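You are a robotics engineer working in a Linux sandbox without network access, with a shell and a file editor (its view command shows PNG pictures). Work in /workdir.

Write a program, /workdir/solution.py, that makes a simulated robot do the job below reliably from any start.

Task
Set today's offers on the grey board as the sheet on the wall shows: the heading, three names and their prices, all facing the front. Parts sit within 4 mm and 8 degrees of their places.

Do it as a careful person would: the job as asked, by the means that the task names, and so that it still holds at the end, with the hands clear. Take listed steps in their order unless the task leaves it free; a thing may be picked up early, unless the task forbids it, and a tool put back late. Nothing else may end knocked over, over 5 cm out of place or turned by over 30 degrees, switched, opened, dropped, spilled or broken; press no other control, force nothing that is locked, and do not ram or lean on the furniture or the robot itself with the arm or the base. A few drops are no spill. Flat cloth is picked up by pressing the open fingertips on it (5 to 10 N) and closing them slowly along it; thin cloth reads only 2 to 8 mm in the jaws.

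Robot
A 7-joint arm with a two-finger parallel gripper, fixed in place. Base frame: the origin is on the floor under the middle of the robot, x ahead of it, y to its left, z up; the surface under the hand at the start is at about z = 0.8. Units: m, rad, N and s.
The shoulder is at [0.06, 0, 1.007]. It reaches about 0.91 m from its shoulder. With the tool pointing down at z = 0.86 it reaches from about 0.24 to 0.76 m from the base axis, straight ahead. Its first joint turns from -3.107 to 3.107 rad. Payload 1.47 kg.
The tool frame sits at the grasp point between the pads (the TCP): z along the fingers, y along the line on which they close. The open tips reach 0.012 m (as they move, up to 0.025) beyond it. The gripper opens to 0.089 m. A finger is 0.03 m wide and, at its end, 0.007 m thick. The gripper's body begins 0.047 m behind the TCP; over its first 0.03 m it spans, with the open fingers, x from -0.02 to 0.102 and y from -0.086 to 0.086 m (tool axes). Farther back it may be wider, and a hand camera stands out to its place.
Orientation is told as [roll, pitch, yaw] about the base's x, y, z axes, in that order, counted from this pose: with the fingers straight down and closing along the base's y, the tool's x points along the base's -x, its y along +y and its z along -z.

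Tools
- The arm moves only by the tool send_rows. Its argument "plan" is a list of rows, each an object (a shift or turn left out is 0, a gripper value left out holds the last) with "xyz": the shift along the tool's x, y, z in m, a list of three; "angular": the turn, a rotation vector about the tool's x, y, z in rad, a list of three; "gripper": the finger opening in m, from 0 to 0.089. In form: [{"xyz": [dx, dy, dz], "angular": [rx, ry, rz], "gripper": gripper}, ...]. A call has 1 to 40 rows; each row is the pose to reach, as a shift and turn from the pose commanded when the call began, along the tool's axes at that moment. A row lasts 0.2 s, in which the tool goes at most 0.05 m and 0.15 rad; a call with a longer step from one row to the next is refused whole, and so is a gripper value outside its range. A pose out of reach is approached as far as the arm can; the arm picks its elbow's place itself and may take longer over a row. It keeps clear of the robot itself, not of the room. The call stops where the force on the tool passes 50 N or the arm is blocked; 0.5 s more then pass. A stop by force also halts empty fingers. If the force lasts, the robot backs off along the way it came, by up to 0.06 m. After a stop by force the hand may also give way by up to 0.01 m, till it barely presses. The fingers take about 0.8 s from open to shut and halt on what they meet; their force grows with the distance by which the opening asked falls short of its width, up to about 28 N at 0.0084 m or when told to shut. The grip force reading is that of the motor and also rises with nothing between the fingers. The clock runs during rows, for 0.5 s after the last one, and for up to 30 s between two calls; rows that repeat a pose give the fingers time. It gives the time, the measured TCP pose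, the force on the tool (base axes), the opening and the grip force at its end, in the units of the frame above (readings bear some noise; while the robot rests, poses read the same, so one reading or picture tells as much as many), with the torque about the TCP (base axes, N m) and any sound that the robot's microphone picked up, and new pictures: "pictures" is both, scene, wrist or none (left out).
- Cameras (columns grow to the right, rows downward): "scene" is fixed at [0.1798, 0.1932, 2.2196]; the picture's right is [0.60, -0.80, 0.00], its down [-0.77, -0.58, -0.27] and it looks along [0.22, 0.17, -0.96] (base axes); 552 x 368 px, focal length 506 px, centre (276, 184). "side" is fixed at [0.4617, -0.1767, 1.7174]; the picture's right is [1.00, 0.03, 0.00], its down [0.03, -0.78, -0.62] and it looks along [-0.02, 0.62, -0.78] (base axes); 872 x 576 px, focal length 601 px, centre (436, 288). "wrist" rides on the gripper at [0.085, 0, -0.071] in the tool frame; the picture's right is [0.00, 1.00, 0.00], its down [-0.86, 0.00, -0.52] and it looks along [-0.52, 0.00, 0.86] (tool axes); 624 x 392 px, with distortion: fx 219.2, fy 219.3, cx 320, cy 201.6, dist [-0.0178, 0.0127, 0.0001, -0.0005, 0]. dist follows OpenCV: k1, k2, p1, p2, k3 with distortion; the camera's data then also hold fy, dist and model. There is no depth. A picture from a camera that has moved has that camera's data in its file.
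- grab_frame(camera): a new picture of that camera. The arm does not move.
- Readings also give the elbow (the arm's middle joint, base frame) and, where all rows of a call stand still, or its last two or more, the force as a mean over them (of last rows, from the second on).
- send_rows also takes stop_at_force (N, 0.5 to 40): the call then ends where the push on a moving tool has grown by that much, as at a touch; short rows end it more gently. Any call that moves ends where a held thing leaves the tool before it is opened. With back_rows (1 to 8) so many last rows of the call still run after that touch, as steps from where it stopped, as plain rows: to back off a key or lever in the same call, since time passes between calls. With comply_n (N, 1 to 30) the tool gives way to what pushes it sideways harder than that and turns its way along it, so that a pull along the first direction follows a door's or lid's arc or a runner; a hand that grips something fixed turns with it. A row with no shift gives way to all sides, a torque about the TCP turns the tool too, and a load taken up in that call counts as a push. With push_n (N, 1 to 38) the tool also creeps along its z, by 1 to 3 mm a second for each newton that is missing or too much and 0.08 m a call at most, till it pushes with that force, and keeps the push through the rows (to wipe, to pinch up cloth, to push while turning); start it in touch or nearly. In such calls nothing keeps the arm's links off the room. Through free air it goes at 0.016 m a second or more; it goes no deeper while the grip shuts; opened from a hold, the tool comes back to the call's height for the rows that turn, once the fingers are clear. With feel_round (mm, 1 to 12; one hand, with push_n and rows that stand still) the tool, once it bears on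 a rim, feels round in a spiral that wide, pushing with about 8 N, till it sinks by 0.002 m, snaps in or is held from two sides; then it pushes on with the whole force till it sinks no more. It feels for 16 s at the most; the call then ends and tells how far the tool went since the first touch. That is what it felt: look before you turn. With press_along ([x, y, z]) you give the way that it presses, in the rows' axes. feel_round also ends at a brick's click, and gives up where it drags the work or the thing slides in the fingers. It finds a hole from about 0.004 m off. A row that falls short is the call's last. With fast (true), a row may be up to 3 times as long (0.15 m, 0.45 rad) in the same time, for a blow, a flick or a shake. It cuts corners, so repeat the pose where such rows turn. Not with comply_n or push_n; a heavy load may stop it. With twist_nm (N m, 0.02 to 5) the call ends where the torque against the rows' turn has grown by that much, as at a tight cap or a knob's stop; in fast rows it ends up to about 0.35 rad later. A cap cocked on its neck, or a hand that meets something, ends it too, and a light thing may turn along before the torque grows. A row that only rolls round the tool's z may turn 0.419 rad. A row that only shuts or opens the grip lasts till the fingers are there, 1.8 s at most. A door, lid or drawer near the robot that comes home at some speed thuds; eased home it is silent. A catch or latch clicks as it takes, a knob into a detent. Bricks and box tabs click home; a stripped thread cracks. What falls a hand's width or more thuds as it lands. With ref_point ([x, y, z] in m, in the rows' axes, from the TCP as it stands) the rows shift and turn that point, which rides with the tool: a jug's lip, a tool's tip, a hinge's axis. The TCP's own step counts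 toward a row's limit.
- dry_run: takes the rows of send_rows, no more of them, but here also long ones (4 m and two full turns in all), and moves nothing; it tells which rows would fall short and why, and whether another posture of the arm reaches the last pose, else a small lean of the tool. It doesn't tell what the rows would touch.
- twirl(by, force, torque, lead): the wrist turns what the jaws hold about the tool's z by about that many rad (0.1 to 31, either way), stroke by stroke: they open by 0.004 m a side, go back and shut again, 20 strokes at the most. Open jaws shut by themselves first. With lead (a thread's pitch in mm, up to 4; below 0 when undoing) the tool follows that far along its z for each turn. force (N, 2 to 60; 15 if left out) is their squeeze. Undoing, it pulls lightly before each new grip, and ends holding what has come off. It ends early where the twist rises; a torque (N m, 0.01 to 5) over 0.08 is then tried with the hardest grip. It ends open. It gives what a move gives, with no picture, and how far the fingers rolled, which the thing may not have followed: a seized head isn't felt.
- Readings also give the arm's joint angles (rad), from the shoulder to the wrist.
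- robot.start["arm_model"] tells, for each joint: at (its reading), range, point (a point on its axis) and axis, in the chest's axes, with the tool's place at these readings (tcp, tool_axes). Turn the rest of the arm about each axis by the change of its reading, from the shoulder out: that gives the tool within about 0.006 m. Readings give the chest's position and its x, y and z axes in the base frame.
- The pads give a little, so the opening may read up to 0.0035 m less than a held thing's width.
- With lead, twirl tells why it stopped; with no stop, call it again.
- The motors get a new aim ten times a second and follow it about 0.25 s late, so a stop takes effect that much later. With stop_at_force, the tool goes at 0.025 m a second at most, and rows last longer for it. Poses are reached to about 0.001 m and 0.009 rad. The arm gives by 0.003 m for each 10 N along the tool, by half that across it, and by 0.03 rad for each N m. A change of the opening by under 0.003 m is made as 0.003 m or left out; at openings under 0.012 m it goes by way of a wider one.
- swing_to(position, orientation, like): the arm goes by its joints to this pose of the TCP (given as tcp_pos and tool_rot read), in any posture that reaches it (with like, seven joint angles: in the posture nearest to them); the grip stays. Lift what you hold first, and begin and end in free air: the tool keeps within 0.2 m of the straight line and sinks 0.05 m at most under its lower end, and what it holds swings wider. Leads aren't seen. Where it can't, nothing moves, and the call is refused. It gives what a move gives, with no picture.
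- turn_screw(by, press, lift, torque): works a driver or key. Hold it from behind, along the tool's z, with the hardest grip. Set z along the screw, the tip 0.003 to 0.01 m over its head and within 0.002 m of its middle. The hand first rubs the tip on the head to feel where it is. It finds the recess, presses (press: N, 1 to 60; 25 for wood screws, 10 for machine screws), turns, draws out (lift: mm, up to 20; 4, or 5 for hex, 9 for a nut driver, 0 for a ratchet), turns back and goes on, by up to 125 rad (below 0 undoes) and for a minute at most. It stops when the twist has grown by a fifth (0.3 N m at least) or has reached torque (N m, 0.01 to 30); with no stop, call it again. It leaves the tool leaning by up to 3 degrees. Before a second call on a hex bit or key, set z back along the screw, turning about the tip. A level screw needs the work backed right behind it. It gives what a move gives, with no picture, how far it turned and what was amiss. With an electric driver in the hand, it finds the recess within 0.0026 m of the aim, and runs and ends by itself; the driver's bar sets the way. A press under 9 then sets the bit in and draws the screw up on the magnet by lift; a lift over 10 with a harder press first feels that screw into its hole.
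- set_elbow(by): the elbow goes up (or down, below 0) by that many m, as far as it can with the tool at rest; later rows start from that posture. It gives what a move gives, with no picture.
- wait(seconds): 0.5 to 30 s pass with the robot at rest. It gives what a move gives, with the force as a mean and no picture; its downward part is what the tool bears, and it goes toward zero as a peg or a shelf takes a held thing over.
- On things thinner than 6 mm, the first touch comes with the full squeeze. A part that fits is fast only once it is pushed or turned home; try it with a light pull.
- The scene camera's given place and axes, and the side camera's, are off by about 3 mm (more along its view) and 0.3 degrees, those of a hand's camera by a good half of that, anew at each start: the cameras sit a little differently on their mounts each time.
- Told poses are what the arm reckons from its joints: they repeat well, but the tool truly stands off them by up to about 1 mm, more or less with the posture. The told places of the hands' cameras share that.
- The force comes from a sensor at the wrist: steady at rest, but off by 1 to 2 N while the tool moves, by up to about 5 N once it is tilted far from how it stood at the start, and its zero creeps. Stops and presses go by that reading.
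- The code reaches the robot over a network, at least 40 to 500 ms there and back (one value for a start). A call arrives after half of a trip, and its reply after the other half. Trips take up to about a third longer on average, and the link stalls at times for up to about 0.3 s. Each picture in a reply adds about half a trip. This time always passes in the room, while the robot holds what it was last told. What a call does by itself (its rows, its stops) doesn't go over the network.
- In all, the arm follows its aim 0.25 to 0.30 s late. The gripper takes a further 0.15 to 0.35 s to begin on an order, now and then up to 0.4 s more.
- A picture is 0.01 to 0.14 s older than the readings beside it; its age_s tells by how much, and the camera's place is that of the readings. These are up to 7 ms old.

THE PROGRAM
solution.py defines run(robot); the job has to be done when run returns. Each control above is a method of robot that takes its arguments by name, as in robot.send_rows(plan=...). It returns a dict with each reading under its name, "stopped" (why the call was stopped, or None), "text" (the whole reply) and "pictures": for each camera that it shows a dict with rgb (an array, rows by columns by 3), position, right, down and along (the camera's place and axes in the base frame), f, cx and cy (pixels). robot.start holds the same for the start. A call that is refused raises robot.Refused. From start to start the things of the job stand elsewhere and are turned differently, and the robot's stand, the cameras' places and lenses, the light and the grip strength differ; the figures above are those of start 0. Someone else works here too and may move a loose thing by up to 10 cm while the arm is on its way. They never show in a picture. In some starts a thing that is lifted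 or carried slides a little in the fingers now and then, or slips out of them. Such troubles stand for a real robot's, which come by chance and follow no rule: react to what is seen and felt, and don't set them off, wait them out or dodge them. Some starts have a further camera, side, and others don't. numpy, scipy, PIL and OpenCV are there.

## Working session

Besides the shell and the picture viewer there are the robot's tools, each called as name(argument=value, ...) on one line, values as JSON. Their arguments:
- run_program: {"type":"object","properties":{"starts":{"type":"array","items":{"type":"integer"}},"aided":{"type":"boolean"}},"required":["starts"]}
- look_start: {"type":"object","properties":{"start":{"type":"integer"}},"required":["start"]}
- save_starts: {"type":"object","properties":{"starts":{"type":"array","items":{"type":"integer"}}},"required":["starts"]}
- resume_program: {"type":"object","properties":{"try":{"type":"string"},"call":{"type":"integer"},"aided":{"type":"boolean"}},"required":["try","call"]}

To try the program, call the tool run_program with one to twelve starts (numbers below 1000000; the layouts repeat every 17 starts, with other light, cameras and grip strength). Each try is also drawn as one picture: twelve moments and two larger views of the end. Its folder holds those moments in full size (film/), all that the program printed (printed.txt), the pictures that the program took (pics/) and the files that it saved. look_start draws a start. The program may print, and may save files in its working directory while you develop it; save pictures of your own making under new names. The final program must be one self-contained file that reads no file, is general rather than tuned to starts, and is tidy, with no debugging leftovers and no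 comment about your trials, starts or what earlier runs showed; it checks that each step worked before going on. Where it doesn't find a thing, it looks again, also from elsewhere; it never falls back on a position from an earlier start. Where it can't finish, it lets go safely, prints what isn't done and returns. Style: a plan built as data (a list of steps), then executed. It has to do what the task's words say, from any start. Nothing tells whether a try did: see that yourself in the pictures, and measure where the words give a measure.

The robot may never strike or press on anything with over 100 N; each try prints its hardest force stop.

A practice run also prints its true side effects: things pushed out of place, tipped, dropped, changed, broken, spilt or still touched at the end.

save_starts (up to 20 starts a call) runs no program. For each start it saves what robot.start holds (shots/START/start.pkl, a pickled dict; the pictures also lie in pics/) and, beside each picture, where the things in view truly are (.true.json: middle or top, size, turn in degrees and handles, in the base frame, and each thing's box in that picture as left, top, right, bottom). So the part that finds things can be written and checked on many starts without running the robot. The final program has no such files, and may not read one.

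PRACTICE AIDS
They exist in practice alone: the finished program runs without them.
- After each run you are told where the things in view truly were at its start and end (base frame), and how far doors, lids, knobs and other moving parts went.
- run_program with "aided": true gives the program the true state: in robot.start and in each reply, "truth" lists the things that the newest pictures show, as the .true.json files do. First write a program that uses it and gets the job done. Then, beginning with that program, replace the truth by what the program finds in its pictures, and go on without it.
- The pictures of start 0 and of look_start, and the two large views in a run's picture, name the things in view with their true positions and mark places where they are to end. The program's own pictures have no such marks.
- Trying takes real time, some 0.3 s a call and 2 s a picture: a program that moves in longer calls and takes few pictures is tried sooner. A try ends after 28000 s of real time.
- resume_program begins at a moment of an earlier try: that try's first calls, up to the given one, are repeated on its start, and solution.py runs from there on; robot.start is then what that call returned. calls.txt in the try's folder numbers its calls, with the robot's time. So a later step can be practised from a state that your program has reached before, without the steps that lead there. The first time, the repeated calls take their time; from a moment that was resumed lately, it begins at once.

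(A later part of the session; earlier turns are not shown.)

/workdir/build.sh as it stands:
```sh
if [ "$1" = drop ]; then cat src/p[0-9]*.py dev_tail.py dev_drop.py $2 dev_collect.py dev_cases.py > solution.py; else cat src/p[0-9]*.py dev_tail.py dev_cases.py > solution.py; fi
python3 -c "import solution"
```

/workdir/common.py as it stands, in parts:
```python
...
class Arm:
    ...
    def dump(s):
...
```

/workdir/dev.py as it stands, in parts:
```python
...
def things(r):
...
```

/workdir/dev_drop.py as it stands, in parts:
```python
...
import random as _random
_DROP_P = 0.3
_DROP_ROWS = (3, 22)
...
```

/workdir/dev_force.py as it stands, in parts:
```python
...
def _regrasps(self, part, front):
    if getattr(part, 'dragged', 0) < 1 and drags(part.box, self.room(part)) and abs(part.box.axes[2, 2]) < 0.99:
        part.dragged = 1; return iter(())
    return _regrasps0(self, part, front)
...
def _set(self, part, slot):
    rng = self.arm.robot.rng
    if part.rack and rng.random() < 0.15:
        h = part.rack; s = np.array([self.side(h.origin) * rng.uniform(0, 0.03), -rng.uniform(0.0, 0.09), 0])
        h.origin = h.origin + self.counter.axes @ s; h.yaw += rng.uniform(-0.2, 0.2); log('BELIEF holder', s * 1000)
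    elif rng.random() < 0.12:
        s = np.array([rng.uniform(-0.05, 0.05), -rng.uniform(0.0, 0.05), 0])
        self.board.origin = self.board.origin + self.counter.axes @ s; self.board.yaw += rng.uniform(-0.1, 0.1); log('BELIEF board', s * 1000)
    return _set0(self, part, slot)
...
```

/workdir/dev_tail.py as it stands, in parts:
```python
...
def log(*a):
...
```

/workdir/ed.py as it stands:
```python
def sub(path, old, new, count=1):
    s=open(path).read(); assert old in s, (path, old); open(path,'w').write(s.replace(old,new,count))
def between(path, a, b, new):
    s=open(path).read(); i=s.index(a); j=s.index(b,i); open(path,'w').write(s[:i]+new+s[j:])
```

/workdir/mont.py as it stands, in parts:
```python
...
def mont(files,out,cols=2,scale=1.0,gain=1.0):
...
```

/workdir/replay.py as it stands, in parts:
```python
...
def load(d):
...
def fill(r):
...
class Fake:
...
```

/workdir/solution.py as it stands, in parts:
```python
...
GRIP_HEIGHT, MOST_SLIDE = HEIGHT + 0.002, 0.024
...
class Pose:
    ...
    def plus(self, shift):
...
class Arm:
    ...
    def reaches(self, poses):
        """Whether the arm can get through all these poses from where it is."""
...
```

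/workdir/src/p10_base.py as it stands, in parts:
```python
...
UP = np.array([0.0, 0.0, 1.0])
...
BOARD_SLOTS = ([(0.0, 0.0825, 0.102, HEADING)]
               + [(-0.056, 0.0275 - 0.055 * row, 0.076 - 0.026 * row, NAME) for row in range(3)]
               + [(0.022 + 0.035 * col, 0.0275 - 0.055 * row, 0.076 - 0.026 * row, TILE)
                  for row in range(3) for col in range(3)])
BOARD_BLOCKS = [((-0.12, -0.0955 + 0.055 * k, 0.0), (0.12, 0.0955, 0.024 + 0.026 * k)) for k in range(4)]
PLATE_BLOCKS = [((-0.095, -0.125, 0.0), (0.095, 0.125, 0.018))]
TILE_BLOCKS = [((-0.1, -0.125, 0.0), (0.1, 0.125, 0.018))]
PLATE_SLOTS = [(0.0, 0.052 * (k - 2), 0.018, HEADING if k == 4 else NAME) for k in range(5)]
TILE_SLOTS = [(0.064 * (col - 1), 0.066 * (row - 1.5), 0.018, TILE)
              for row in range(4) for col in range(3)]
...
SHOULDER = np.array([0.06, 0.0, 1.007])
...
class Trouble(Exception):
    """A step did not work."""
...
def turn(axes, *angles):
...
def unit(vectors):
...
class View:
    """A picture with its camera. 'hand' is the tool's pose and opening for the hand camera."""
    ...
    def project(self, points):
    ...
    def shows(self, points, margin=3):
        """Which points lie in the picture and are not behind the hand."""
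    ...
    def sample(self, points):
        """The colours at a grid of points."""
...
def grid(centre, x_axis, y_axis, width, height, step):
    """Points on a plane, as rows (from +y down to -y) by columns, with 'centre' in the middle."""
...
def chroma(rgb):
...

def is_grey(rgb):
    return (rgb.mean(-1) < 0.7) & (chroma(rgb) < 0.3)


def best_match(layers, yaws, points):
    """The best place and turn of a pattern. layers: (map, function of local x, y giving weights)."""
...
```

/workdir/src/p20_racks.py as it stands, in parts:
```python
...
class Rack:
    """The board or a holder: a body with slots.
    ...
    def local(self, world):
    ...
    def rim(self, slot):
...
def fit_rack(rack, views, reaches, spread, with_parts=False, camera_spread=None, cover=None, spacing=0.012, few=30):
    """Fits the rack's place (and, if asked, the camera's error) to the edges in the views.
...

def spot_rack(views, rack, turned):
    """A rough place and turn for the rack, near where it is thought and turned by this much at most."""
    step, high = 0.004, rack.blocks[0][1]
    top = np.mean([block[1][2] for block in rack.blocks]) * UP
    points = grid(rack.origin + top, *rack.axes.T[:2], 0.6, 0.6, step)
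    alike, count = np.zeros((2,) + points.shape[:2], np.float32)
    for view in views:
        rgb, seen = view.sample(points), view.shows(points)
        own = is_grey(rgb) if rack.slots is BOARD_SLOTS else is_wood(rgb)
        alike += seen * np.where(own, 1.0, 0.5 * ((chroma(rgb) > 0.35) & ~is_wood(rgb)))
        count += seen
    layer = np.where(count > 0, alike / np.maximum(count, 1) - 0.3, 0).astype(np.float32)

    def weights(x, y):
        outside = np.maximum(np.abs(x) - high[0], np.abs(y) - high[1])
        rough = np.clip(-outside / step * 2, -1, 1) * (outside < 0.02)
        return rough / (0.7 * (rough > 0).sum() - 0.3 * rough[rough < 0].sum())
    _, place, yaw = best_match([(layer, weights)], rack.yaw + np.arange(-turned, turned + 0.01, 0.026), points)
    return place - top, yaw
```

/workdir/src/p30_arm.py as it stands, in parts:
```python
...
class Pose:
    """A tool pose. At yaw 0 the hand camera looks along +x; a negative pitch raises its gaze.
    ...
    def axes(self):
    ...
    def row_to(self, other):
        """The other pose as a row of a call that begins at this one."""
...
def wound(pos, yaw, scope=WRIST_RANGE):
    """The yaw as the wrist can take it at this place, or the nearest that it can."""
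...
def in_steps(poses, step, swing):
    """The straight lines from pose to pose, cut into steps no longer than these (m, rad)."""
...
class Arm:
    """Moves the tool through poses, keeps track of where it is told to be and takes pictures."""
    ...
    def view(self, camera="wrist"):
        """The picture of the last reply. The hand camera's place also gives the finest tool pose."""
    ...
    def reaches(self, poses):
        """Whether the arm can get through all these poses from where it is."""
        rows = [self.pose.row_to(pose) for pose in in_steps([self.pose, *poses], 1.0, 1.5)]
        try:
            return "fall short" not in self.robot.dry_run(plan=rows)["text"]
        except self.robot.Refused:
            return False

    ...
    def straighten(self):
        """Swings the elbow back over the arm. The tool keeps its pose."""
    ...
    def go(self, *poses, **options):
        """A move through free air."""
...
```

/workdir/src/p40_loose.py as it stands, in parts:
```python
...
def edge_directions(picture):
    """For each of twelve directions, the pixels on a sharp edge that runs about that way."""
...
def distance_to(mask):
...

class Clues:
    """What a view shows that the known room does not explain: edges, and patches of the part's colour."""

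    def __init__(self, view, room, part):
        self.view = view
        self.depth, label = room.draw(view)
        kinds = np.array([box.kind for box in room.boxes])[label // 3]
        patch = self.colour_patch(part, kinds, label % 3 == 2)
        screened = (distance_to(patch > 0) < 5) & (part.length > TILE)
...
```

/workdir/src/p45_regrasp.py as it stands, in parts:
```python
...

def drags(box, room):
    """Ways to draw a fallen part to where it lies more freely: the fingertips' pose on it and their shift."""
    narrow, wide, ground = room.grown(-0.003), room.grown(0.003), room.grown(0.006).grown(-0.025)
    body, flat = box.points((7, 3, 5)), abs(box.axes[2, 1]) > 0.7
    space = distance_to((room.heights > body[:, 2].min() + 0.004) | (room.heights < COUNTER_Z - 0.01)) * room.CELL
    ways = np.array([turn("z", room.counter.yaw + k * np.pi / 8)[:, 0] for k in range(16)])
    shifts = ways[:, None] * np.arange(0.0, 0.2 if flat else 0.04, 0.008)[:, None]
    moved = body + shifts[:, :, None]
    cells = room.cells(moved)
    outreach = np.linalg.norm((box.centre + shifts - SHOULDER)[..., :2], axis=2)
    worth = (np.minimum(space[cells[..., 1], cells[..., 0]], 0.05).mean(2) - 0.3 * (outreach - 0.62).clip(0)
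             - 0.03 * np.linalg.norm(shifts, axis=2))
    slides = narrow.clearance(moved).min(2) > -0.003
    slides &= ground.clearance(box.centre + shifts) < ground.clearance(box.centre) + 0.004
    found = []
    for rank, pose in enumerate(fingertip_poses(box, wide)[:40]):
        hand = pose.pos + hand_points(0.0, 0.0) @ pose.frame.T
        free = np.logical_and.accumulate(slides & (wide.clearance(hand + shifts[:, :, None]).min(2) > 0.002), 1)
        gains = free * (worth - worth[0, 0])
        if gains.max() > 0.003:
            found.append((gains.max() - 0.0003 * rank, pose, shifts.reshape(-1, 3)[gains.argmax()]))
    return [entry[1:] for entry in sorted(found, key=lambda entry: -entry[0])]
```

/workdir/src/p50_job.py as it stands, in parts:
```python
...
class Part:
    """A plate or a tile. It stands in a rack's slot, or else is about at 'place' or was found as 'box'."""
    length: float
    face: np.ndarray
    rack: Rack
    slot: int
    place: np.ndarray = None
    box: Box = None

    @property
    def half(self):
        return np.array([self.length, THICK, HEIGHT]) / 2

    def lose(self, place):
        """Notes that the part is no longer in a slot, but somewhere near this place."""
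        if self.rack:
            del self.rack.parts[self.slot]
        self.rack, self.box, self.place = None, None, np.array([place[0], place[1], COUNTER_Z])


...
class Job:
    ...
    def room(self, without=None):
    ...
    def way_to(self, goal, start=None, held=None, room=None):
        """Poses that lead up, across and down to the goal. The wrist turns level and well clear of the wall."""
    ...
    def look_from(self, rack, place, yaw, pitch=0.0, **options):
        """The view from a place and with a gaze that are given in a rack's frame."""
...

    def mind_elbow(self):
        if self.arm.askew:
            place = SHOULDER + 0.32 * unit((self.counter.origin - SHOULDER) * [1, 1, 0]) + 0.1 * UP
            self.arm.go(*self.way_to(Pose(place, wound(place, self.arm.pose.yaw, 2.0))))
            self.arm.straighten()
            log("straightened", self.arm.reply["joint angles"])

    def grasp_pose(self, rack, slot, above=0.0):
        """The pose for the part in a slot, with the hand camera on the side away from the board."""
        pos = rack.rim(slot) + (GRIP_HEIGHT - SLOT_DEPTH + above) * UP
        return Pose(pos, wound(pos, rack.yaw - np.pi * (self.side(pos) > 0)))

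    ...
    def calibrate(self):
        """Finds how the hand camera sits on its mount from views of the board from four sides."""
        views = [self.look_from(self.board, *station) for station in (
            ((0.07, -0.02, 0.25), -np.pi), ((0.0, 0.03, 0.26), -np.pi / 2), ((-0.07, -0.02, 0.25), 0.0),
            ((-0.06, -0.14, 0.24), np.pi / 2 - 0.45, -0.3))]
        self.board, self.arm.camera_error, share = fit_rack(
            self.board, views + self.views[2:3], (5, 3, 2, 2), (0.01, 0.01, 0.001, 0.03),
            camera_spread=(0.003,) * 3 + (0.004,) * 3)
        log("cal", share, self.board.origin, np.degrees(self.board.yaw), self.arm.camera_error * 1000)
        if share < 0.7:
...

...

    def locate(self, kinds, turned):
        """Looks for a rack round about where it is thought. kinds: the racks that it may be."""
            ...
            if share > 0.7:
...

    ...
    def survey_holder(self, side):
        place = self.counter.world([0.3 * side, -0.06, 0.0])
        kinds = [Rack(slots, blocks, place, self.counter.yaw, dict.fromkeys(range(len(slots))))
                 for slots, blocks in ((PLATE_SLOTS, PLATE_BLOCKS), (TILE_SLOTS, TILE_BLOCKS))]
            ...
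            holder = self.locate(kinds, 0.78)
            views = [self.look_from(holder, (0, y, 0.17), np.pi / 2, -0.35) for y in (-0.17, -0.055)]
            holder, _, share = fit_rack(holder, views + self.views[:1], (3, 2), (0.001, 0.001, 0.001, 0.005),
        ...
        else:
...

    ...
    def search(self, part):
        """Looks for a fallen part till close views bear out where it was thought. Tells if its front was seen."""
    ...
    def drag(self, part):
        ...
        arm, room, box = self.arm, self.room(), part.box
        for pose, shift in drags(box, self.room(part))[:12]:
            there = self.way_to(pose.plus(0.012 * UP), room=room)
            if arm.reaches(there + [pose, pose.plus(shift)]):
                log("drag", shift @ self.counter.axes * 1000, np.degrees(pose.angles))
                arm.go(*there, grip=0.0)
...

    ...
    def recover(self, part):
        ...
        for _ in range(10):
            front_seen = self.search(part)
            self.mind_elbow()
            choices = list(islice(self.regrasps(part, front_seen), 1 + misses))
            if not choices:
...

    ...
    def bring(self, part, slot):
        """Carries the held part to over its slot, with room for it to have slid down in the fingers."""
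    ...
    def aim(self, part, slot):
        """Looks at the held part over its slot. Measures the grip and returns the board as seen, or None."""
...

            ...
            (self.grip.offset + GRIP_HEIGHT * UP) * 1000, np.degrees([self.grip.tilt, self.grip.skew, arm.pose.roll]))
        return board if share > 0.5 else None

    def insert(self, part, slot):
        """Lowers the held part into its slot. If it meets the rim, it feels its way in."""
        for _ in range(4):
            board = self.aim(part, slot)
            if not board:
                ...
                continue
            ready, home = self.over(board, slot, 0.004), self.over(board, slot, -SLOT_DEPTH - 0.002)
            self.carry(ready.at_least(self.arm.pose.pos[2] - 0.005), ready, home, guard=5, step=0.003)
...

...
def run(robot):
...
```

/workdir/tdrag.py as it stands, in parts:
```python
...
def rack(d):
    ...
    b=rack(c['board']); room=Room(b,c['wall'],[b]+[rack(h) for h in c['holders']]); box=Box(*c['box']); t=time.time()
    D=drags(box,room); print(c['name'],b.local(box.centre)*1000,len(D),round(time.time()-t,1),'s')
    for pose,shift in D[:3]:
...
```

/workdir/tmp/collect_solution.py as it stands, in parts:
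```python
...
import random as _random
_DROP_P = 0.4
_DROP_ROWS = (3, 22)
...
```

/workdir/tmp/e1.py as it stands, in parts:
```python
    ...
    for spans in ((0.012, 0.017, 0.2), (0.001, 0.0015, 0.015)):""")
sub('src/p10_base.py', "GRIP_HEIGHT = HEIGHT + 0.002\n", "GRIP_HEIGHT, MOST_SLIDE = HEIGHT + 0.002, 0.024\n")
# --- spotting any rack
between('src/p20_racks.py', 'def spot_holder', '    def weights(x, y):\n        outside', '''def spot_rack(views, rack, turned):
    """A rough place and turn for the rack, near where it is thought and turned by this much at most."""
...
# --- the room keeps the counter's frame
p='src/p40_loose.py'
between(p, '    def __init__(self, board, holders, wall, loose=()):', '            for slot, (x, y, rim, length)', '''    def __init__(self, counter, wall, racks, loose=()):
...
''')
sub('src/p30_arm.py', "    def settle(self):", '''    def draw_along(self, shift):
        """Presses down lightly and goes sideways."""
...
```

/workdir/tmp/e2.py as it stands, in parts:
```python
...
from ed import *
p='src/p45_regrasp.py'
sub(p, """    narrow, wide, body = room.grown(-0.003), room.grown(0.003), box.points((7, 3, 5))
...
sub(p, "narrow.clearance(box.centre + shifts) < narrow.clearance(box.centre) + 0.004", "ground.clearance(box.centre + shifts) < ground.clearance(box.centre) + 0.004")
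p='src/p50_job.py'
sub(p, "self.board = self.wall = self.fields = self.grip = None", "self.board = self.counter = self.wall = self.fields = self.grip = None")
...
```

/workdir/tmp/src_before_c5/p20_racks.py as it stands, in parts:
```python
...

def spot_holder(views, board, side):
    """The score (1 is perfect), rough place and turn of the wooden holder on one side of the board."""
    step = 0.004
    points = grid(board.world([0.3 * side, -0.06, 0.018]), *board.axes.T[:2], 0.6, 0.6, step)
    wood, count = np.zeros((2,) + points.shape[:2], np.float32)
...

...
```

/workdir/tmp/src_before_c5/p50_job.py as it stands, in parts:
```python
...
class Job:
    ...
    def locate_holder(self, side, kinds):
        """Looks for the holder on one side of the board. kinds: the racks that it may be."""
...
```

View /workdir/tmp/a.png

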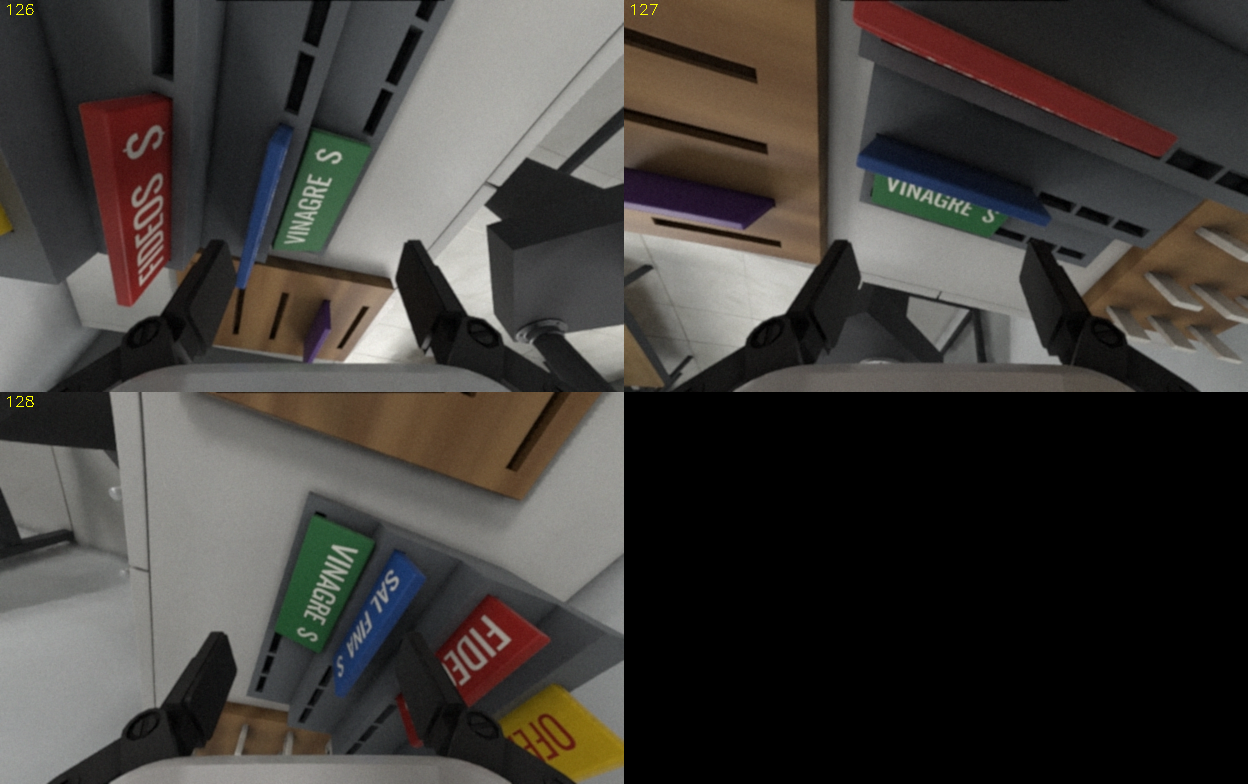

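```bash
cd /workdir && grep "pick" runs/015_start16/log.txt | grep -v "\[0. 0. 0.\]" | cut -c1-80; python3 - <<'EOF'
import pickle,re
L=pickle.load(open('runs/015_start16/rec.pkl','rb'))
T=open('runs/015_start16/log.txt').read()
for i in [int(a) for a in re.findall(r'\[(\d+)\] facing',T)][:11]: print(i,L[i][2]['joint angles'])
for i in [int(a) for a,b in re.findall(r'\[(\d+)\] pick \[(.*?)\]',T) if b!='0. 0. 0.']+[313]:
    r=L[i][2]; print(i,r['tcp_pos'],r['tool_rot'],r['joint angles'],r['wrist_torque'],(r['stopped'] or '')[:60])
EOF
```

```text
[204] pick [-0.272 -0.13  11.459] [0.0, 0.1, 0.4]
[569] pick [ 0.722 -0.238  3.438] [-0.6, 0.8, 2.4]
[603] pick [ 0.285 -1.491  3.438] [-0.9, 1.0, 1.8]
89 [0.646, 1.086, -1.121, 0.977, 0.925, 1.513, 2.435]
101 [0.407, 0.649, -0.452, 1.382, 0.293, 1.178, -2.049]
115 [1.7, -1.309, -1.171, 2.564, -1.096, 1.557, -1.536]
147 [0.737, -0.433, -0.471, 2.674, -0.253, 0.871, 2.47]
181 [1.688, -1.278, -1.173, 2.567, -1.079, 1.527, -1.545]
201 [0.984, -0.422, -0.81, 2.585, -0.391, 0.894, 1.95]
210 [1.635, -1.478, -1.189, 2.508, -1.206, 1.714, -1.857]
260 [0.648, -0.421, -0.377, 2.679, -0.199, 0.867, 2.955]
291 [1.604, -1.396, -1.201, 2.513, -1.168, 1.637, -1.881]
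309 [-0.305, -0.325, 0.468, 2.592, 0.192, 0.857, 1.489]
325 [0.6, -0.368, -0.272, 2.587, -0.12, 0.911, -1.766]
204 [0.4061, 0.0803, 0.8407] [0.002, 0.78, 1.318] [0.949, 0.274, -0.417, 2.201, -0.436, 1.3, 2.59] [0.03, 0.0, 0.0] stopped in row 1: the force on the tool changed by as much a
569 [0.4268, 0.0463, 0.8314] [0.0, 0.909, 1.86] [-0.248, 0.23, 0.841, 2.44, -1.091, 1.278, 2.644] [0.08, 0.0, 0.07] stopped in row 1: the force on the tool changed by as much a
603 [0.4274, 0.0453, 0.8314] [0.007, 0.913, 1.855] [-0.234, 0.237, 0.827, 2.431, -1.086, 1.286, 2.644] [0.03, -0.03, 0.09] stopped in row 1: the force on the tool changed by as much a
313 [0.3971, 0.047, 0.8284] [0.005, 0.916, -1.806] [0.653, 0.002, -1.004, 2.669, 1.152, 1.044, -2.595] [-0.22, 0.01, -0.02] 
```

```bash
cd /workdir && python3 - <<'EOF'
import pickle,re,glob,numpy as np,collections
cnt=collections.Counter(); shown=0
for d in sorted(glob.glob('runs/01[345]_*')):
    L=pickle.load(open(d+'/rec.pkl','rb'))
    for i,(n,kw,r) in enumerate(L):
        if n!='dry_run': continue
        z=np.array([row['angular'] for row in kw['plan']]); jump=np.linalg.norm(np.diff(z,axis=0),axis=1)>2.5
        t=r.get('text','refused'); m=re.search(r'\(row (\d+): (.*?)[(;]',t)
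        cnt[(bool(jump.any()), m[2] if m else t[:30], bool(m and jump.any() and int(m[1])==jump.argmax()+2))]+=1
        if d.endswith('015_start16') and i in (90,148,150,155,160,167):
            print(i,np.round(z[:,2],1),np.round(np.hypot(z[:,0],z[:,1]),1),m and m[0],re.search(r'short by.*?rad',t) and re.search(r'short by.*?rad',t)[0])
for k,v in cnt.most_common(): print(k,v)
EOF
```

```text
90 [ 0.  -0.  -1.2 -2.5  2.5  1.3  1.3  1.3  1.3  1.3] [0. 0. 0. 0. 0. 0. 0. 0. 0. 0.] (row 5: joint 7 at its end ( short by 0.001 m and 1.571 rad
148 [ 0.   0.  -1.5 -2.9  1.9  1.8  1.8  1.8  1.8  1.9 -3.1 -1.9 -0.7 -0.7
 -0.7 -0.7 -0.7] [0.  0.  0.  0.  0.  1.1 1.1 1.1 1.1 0.  0.  0.  0.  0.7 0.7 0.7 0.7] (row 5: the arm would meet the robot's body; short by 0.001 m and 0.785 rad
150 [ 0.   0.  -1.5 -2.9  1.9  1.8  1.8  1.8  1.8  1.9 -3.  -1.6 -0.2 -0.2
 -0.2 -0.2 -0.2] [0.  0.  0.  0.  0.  1.1 1.1 1.1 1.1 0.  0.  0.  0.  0.7 0.7 0.7 0.7] (row 5: the arm would meet the robot's body; short by 0.001 m and 0.785 rad
155 [ 0.   0.  -1.5 -2.9  1.9  1.8  1.8  1.8  1.8  1.9  3.  -2.3 -1.2 -1.2
 -1.2 -1.2 -1.2] [0.  0.  0.  0.  0.  0.9 0.9 0.9 0.9 0.  0.  0.  0.  0.8 0.8 0.8 0.8] (row 5: the arm would meet the robot's body; short by 0.001 m and 0.75 rad
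160 [ 0.   0.  -1.2 -1.2 -1.2 -1.2 -1.2 -1.2 -2.5  2.4  2.2  2.2  2.2  2.2] [0.  0.  0.  0.7 0.7 0.7 0.7 0.  0.  0.  1.2 1.2 1.2 1.2] (row 10: joint 2, 7 at its end ( short by 0.001 m and 0.576 rad
167 [ 0.   0.  -1.5 -2.9  1.9  1.9  1.9  1.9  1.9  1.9  2.4  2.4  2.4  2.4
  2.4] [0.  0.  0.  0.  0.  0.2 0.2 0.2 0.2 0.  0.  0.2 0.2 0.2 0.2] (row 5: the arm would meet the robot's body; short by 0.0 m and 0.82 rad
(True, 'joint 2, 7 at its end ', True) 216
(False, 'every row is in reach', False) 156
(True, 'joint 7 at its end ', True) 100
(True, "the arm would meet the robot's body", True) 67
(True, 'joint 1, 7 at its end ', True) 9
(True, 'every row is in reach', False) 3
(True, 'joint 2, 7 at its end ', False) 2
```

```bash
cd /workdir && cat > tmp/e3.py <<'EOF'
import sys; sys.path.insert(0,'.')
from ed import *
sub('src/p30_arm.py', """        rows = [self.pose.row_to(pose) for pose in in_steps([self.pose, *poses], 1.0, 1.5)]
""", """        rows, last = [self.pose.row_to(pose) for pose in in_steps([self.pose, *poses], 1.0, 1.5)], np.zeros(3)
        for row in rows:
            short = np.array(row["angular"])
            last = min(short, short - 2 * np.pi * unit(short), key=lambda way: np.linalg.norm(way - last))
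            row["angular"] = last.tolist()
""")
p='src/p50_job.py'
between(p, "    def mind_elbow(self):", "    def grasp_pose", '''    def unwind(self):
        """Goes to an easy place with the wrist in the middle of its range and the elbow over the arm."""
        place = SHOULDER + 0.32 * unit((self.counter.origin - SHOULDER) * [1, 1, 0]) + 0.1 * UP
        self.arm.go(*self.way_to(Pose(place, wound(place, 0.0, scope=0.0))))
        if self.arm.askew:
            self.arm.straighten()
            log("straightened", self.arm.reply["joint angles"])

    def mind_elbow(self):
        if self.arm.askew:
            self.unwind()

''')
sub(p, "            front_seen = self.search(part)\n            self.mind_elbow()\n", "            front_seen = self.search(part)\n            self.unwind()\n")
EOF
python3 tmp/e3.py; cat > boardset.py <<'EOF'
from dev import *
import pickle
def boardset():
  for d in sorted(glob.glob('runs/015*')):
    T=open(d+'/log.txt').read(); L=load(d)
    m=re.search(r'cal \S+ \[(.*?)\] (\S+) \[(.*?)\]',T); o=np.array(m[1].split(),float); yaw=np.radians(float(m[2])); err=np.array(m[3].split(),float)/1000
    class R: start=fill(L[0][2])
    arm=Arm(R); arm.view(); arm.camera_error=err; prev=None
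    for a,pl in re.findall(r'\[(\d+)\] rack \S+ \[.*?\] \[(.*?)\]',T):
        i=int(a)
        if i<18 or np.linalg.norm(np.array(pl.split(),float)-o)>0.19: continue
        b=Rack(BOARD_SLOTS,BOARD_BLOCKS,o,yaw)
        tr=[t for k in range(max(0,i-8),i+1) for t in things(L[k][2])]
        b.parts={s:None for s in range(13) if any(np.linalg.norm(b.rim(s)+0.012*UP-t['centre'])<0.004 for t in things(L[i][2]))}
        first=prev is None or i-prev>2; prev=i
        for k in ([i-1,i] if first else [i]):
            if 'scene' not in L[k][2].get('pictures',{}): continue
            arm.reply=fill(L[k][2]); yield f'{d[9:]}/{k}',b,[arm.view(),arm.view('scene')]
if __name__=='__main__':
    C=list(boardset()); pickle.dump([(n,b.origin,b.yaw,list(b.parts),[v.__dict__ for v in vs]) for n,b,vs in C[::3]],open('tmp/boardset.pkl','wb')); print(len(C))
    ims=[]
    for n,b,vs in C[::len(C)//3][:3]:
        pts=grid(b.origin+0.063*UP,*b.axes.T[:2],0.6,0.6,0.003)
        for v in vs:
            rgb=v.sample(pts)*v.shows(pts)[...,None]; ims+= [(np.clip(rgb*200,0,255)).astype(np.uint8)[:,:,::-1].copy(), np.dstack([is_grey(rgb)*v.shows(pts)*255]*3).astype(np.uint8)]
    mont(ims,'tmp/a.png',4)
EOF
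python3 boardset.py
```

```text
115
```

View /workdir/tmp/a.png

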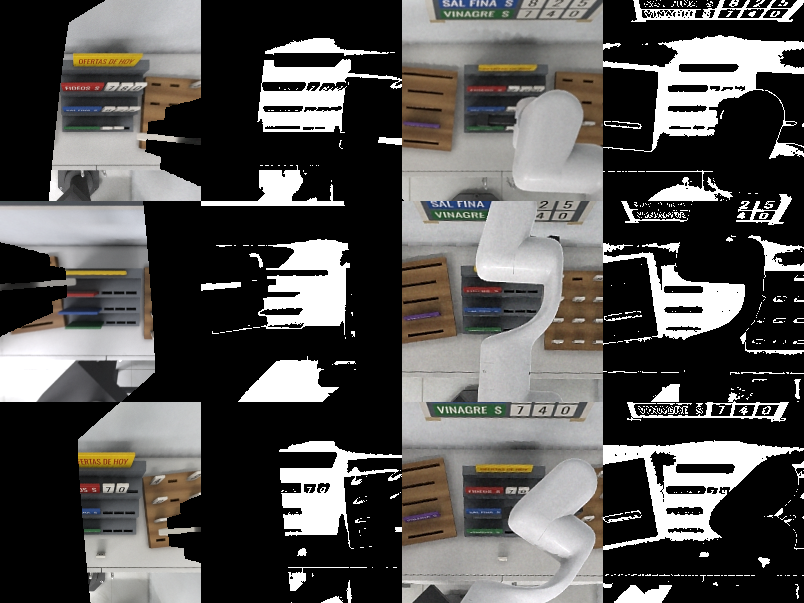

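```bash
cd /workdir && cat > tmp/e4.py <<'EOF'
import sys; sys.path.insert(0,'.')
from ed import *
old=open('tmp/src_before_c5/p20_racks.py').read()
s=open('src/p20_racks.py').read()
holder=old[old.index('def spot_holder'):].replace('board, side','counter, side').replace('board.world','counter.world').replace('*board.axes','*counter.axes').replace('board.yaw','counter.yaw')
open('src/p20_racks.py','w').write(s[:s.index('def spot_rack')]+holder)
sub('src/p10_base.py', "def is_grey(rgb):\n    return (rgb.mean(-1) < 0.7) & (chroma(rgb) < 0.3)\n\n\n", "")
sub('src/p40_loose.py', "class Clues:", '''def find_moved(rack, view):
    """The rack where the view shows it, up to 0.12 m from where it was, and the share of its edges that agree."""
    gaps = np.array([distance_to(edges) for edges in edge_directions(np.log(view.rgb + 0.08))])
    edges, size = rack.edges(view, True, 0.015)[0], np.array(view.rgb.shape[1::-1])
    shifts = grid(np.zeros(3), *rack.axes.T[:2], 0.24, 0.24, 0.004).reshape(-1, 3)
    found = []
    for yaw in rack.yaw + np.radians(np.arange(-30, 31, 3)):
        points, along = rack.origin + edges[:, 0] @ turn("z", yaw).T, edges[:, 1] @ turn("z", yaw).T
        slant = np.arctan2(*(view.project(points + 0.001 * along) - view.project(points)).T[::-1])
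        columns, rows = np.round(view.project(points + shifts[:, None])).astype(int).clip(0, size - 1).T
        gap = gaps[np.round(slant * 12 / np.pi).astype(int)[:, None] % 12, rows, columns]
        scores = (1 / (1 + (gap / 2.5) ** 2)).mean(0)
        found.append((scores.max(), replace(rack, origin=rack.origin + shifts[scores.argmax()], yaw=yaw)))
    fits = [fit_rack(rough, [view], (5, 3, 2), (0.005, 0.005, 0.0001, 0.03), with_parts=True)
            for _, rough in sorted(found, key=lambda entry: -entry[0])[:4]]
    return max(fits, key=lambda fit: fit[2])[::2]


class Clues:''')
p='src/p50_job.py'
between(p, "    def locate(self, kinds", "            views = [self.look_from(holder, (0, y, 0.17)", '''    def locate_holder(self, side):
        """Looks for the holder on one side of the board and tells which kind it is."""
        views = self.views
        for aside, forward in ((0.08, 0.02), (0.03, 0.09), (0.12, -0.02), (0.0, 0.0)):
            _, place, yaw = spot_holder(views, self.counter, side)
            rough = Rack([], [], place - 0.018 * UP, yaw)
            top = self.look_from(rough, (aside * side, -forward, 0.27), -np.pi * (side > 0), pictures="both")
            views = [top, self.arm.view("scene")]
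            _, place, yaw = spot_holder(views, self.counter, side)
            kinds = [Rack(slots, blocks, place - 0.018 * UP, yaw, dict.fromkeys(range(len(slots))))
                     for slots, blocks in ((PLATE_SLOTS, PLATE_BLOCKS), (TILE_SLOTS, TILE_BLOCKS))]
            fits = [fit_rack(kind, [top], (8, 5, 3, 2), (0.01, 0.01, 0.001, 0.05), with_parts=True) for kind in kinds]
            holder, _, share = max(fits, key=lambda fit: fit[2])
            log("holder", side, np.array([fit[2] for fit in fits]), holder.origin, np.degrees(holder.yaw))
            if share > 0.7:
                self.views = views + self.views
                return holder
        raise Trouble("a holder was not found")

    def relocate(self, rack):
        """Finds the board or a holder anew."""
        for x, y in ((0.0, -0.12), (-0.06, -0.06), (0.06, -0.16)):
            view = self.look_from(self.counter, self.counter.local(rack.origin) + [x, y, 0.34], np.pi / 2 - 0.45)
            found, share = find_moved(rack, view)
            log("rack", 0, np.array([share]), found.origin, np.degrees(found.yaw))
            if share > 0.8:
                rack.origin, rack.yaw = found.origin, found.yaw
                return
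        raise Trouble("the board or a holder was not found again")

    def survey_holder(self, side):
        for _ in range(3):
            self.mind_elbow()
            holder = self.locate_holder(side)
''')
EOF
python3 tmp/e4.py; cat > tmoved.py <<'EOF'
from dev import *
import pickle
rng=np.random.default_rng(0); out=[]
for n,o,yaw,parts,vs in pickle.load(open('tmp/boardset.pkl','rb')):
    v=View.__new__(View); v.__dict__=vs[0]
    true=Rack(BOARD_SLOTS,BOARD_BLOCKS,o,yaw,dict.fromkeys(parts))
    b=replace(true,origin=o+[*rng.uniform(-0.06,0.06,2),0],yaw=yaw+rng.uniform(-0.3,0.3)); t=time.time()
    f,s=find_moved(b,v); s0=fit_rack(true,[v],(3,2),(0.002,0.002,0.0001,0.01),with_parts=True)[2]
    out.append(f"{n} p{len(parts)} e{np.linalg.norm(f.origin-o)*1000:.0f} s{s:.2f}/{s0:.2f}")
print(' | '.join(out), time.time()-t)
EOF
python3 tmoved.py
```

```text
start11/226 p12 e0 s0.98/0.98 | start11/229 p12 e0 s0.96/0.96 | start11/237 p12 e0 s0.91/0.91 | start11/245 p12 e0 s0.93/0.93 | start11/248 p12 e0 s0.96/0.96 | start11/269 p12 e0 s0.95/0.95 | start11/275 p12 e0 s0.96/0.95 | start11/299 p12 e0 s0.97/0.97 | start11/307 p12 e0 s0.98/0.98 | start11/315 p12 e0 s0.96/0.96 | start11/318 p12 e0 s0.97/0.97 | start11/342 p12 e0 s0.97/0.97 | start11/345 p12 e0 s0.94/0.94 | start13/111 p7 e0 s0.98/0.98 | start13/215 p8 e1 s0.95/0.94 | start13/218 p8 e0 s0.93/0.93 | start13/276 p12 e1 s0.93/0.92 | start13/311 p12 e0 s0.95/0.94 | start16/334 p5 e0 s1.00/1.00 | start16/337 p5 e1 s0.91/0.91 | start16/358 p5 e1 s0.98/0.98 | start16/361 p5 e1 s0.98/0.98 | start16/395 p5 e1 s0.98/0.98 | start16/411 p6 e1 s0.98/0.98 | start16/414 p6 e1 s0.95/0.95 | start16/435 p6 e1 s0.98/0.98 | start16/438 p6 e1 s0.98/0.98 | start16/459 p6 e1 s0.99/0.99 | start7/150 p4 e1 s1.00/1.00 | start9/192 p7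 e0 s0.95/0.95 | start9/195 p7 e0 s0.94/0.94 | start9/336 p11 e1 s0.94/0.94 | start9/339 p11 e0 s0.90/0.90 | start9/362 p11 e1 s0.94/0.94 | start9/365 p11 e0 s0.94/0.93 | start9/386 p11 e1 s0.97/0.97 | start9/401 p11 e1 s0.92/0.92 | start9/404 p11 e1 s0.92/0.92 | start9/427 p11 e1 s0.97/0.97 1.221553087234497
```

```bash
cd /workdir && cat > tmp/e5.py <<'EOF'
import sys; sys.path.insert(0,'.')
from ed import *
p='src/p50_job.py'
sub(p, "return board if share > 0.5 else None", "return board if share > 0.7 else None")
between(p, "        for _ in range(4):\n            board = self.aim", "            ready, home =", '''        board_checked = False
        for count in range(6):
            board = self.aim(part, slot)
            if not board_checked and (not board or count == 2):
                self.relocate(self.board)
                self.grip, board_checked = replace(self.grip, offset=-GRIP_HEIGHT * UP), True
                self.bring(part, slot)
                continue
            board = board or self.board
''')
sub(p, """        for pose, shift in drags(box, self.room(part))[:12]:
            there = self.way_to(pose.plus(0.012 * UP), room=room)
            if arm.reaches(there + [pose, pose.plus(shift)]):
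""", """        for pose, shift in drags(box, self.room(part), part.drawn)[:12]:
            there = self.way_to(pose.plus(0.012 * UP), room=room)
            if arm.reaches(there + [pose, pose.plus(shift)]):
                part.drawn.append((box.centre, unit(shift)))
""")
sub(p, '''    """A plate or a tile. It stands in a rack's slot, or else is about at 'place' or was found as 'box'."""
''', '''    """A plate or a tile. It stands in a rack's slot, or else is about at 'place' or was found as 'box'.

    'drawn' lists from where and which way the fingertips have drawn it.
    """
''')
sub(p, "    box: Box = None\n", "    box: Box = None\n    drawn: list = field(default_factory=list)\n")
p='src/p45_regrasp.py'
sub(p, '''def drags(box, room):
    """Ways to draw a fallen part to where it lies more freely: the fingertips' pose on it and their shift."""
''', '''def drags(box, room, tried):
    """Ways to draw a fallen part to where it lies more freely: the fingertips' pose on it and their shift.

    tried: places and directions that are not to be repeated.
    """
''')
sub(p, "    found = []\n    for rank, pose in enumerate(fingertip", """    for place, way in tried:
        slides[(ways @ way > 0.6) & (np.linalg.norm(place - box.centre) < 0.006)] = False
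    found = []
    for rank, pose in enumerate(fingertip""")
sub('dev_force.py', "getattr(part, 'dragged', 0) < 1 and drags(part.box, self.room(part))", "getattr(part, 'dragged', 0) < 1 and self.wanted.index(part) % 3 == 0 and drags(part.box, self.room(part), [])")
sub('dev_force.py', "rng.random() < 0.15", "rng.random() < 0.08")
sub('dev_force.py', "rng.random() < 0.12", "rng.random() < 0.08")
sub('tdrag.py', "drags(box,room)", "drags(box,room,[])")
sub('dev_drop.py', "_DROP_P = 0.3", "_DROP_P = 0.4")
EOF
python3 tmp/e5.py; python3 tdrag.py | grep -c tcp; sh build.sh && python3 - <<'EOF' | tail -4 | cut -c1-200
import solution as S
from replay import *
S._ECHO=True
try: S.run(Fake('runs/014_start104'))
except End: print('end')
EOF
sh build.sh drop dev_force.py
```

```text
9
[133] TROUBLE 12 Trouble('the arm did not get through (it fell short)') 
[139] look failed
real s 10 cpu 10
end
```

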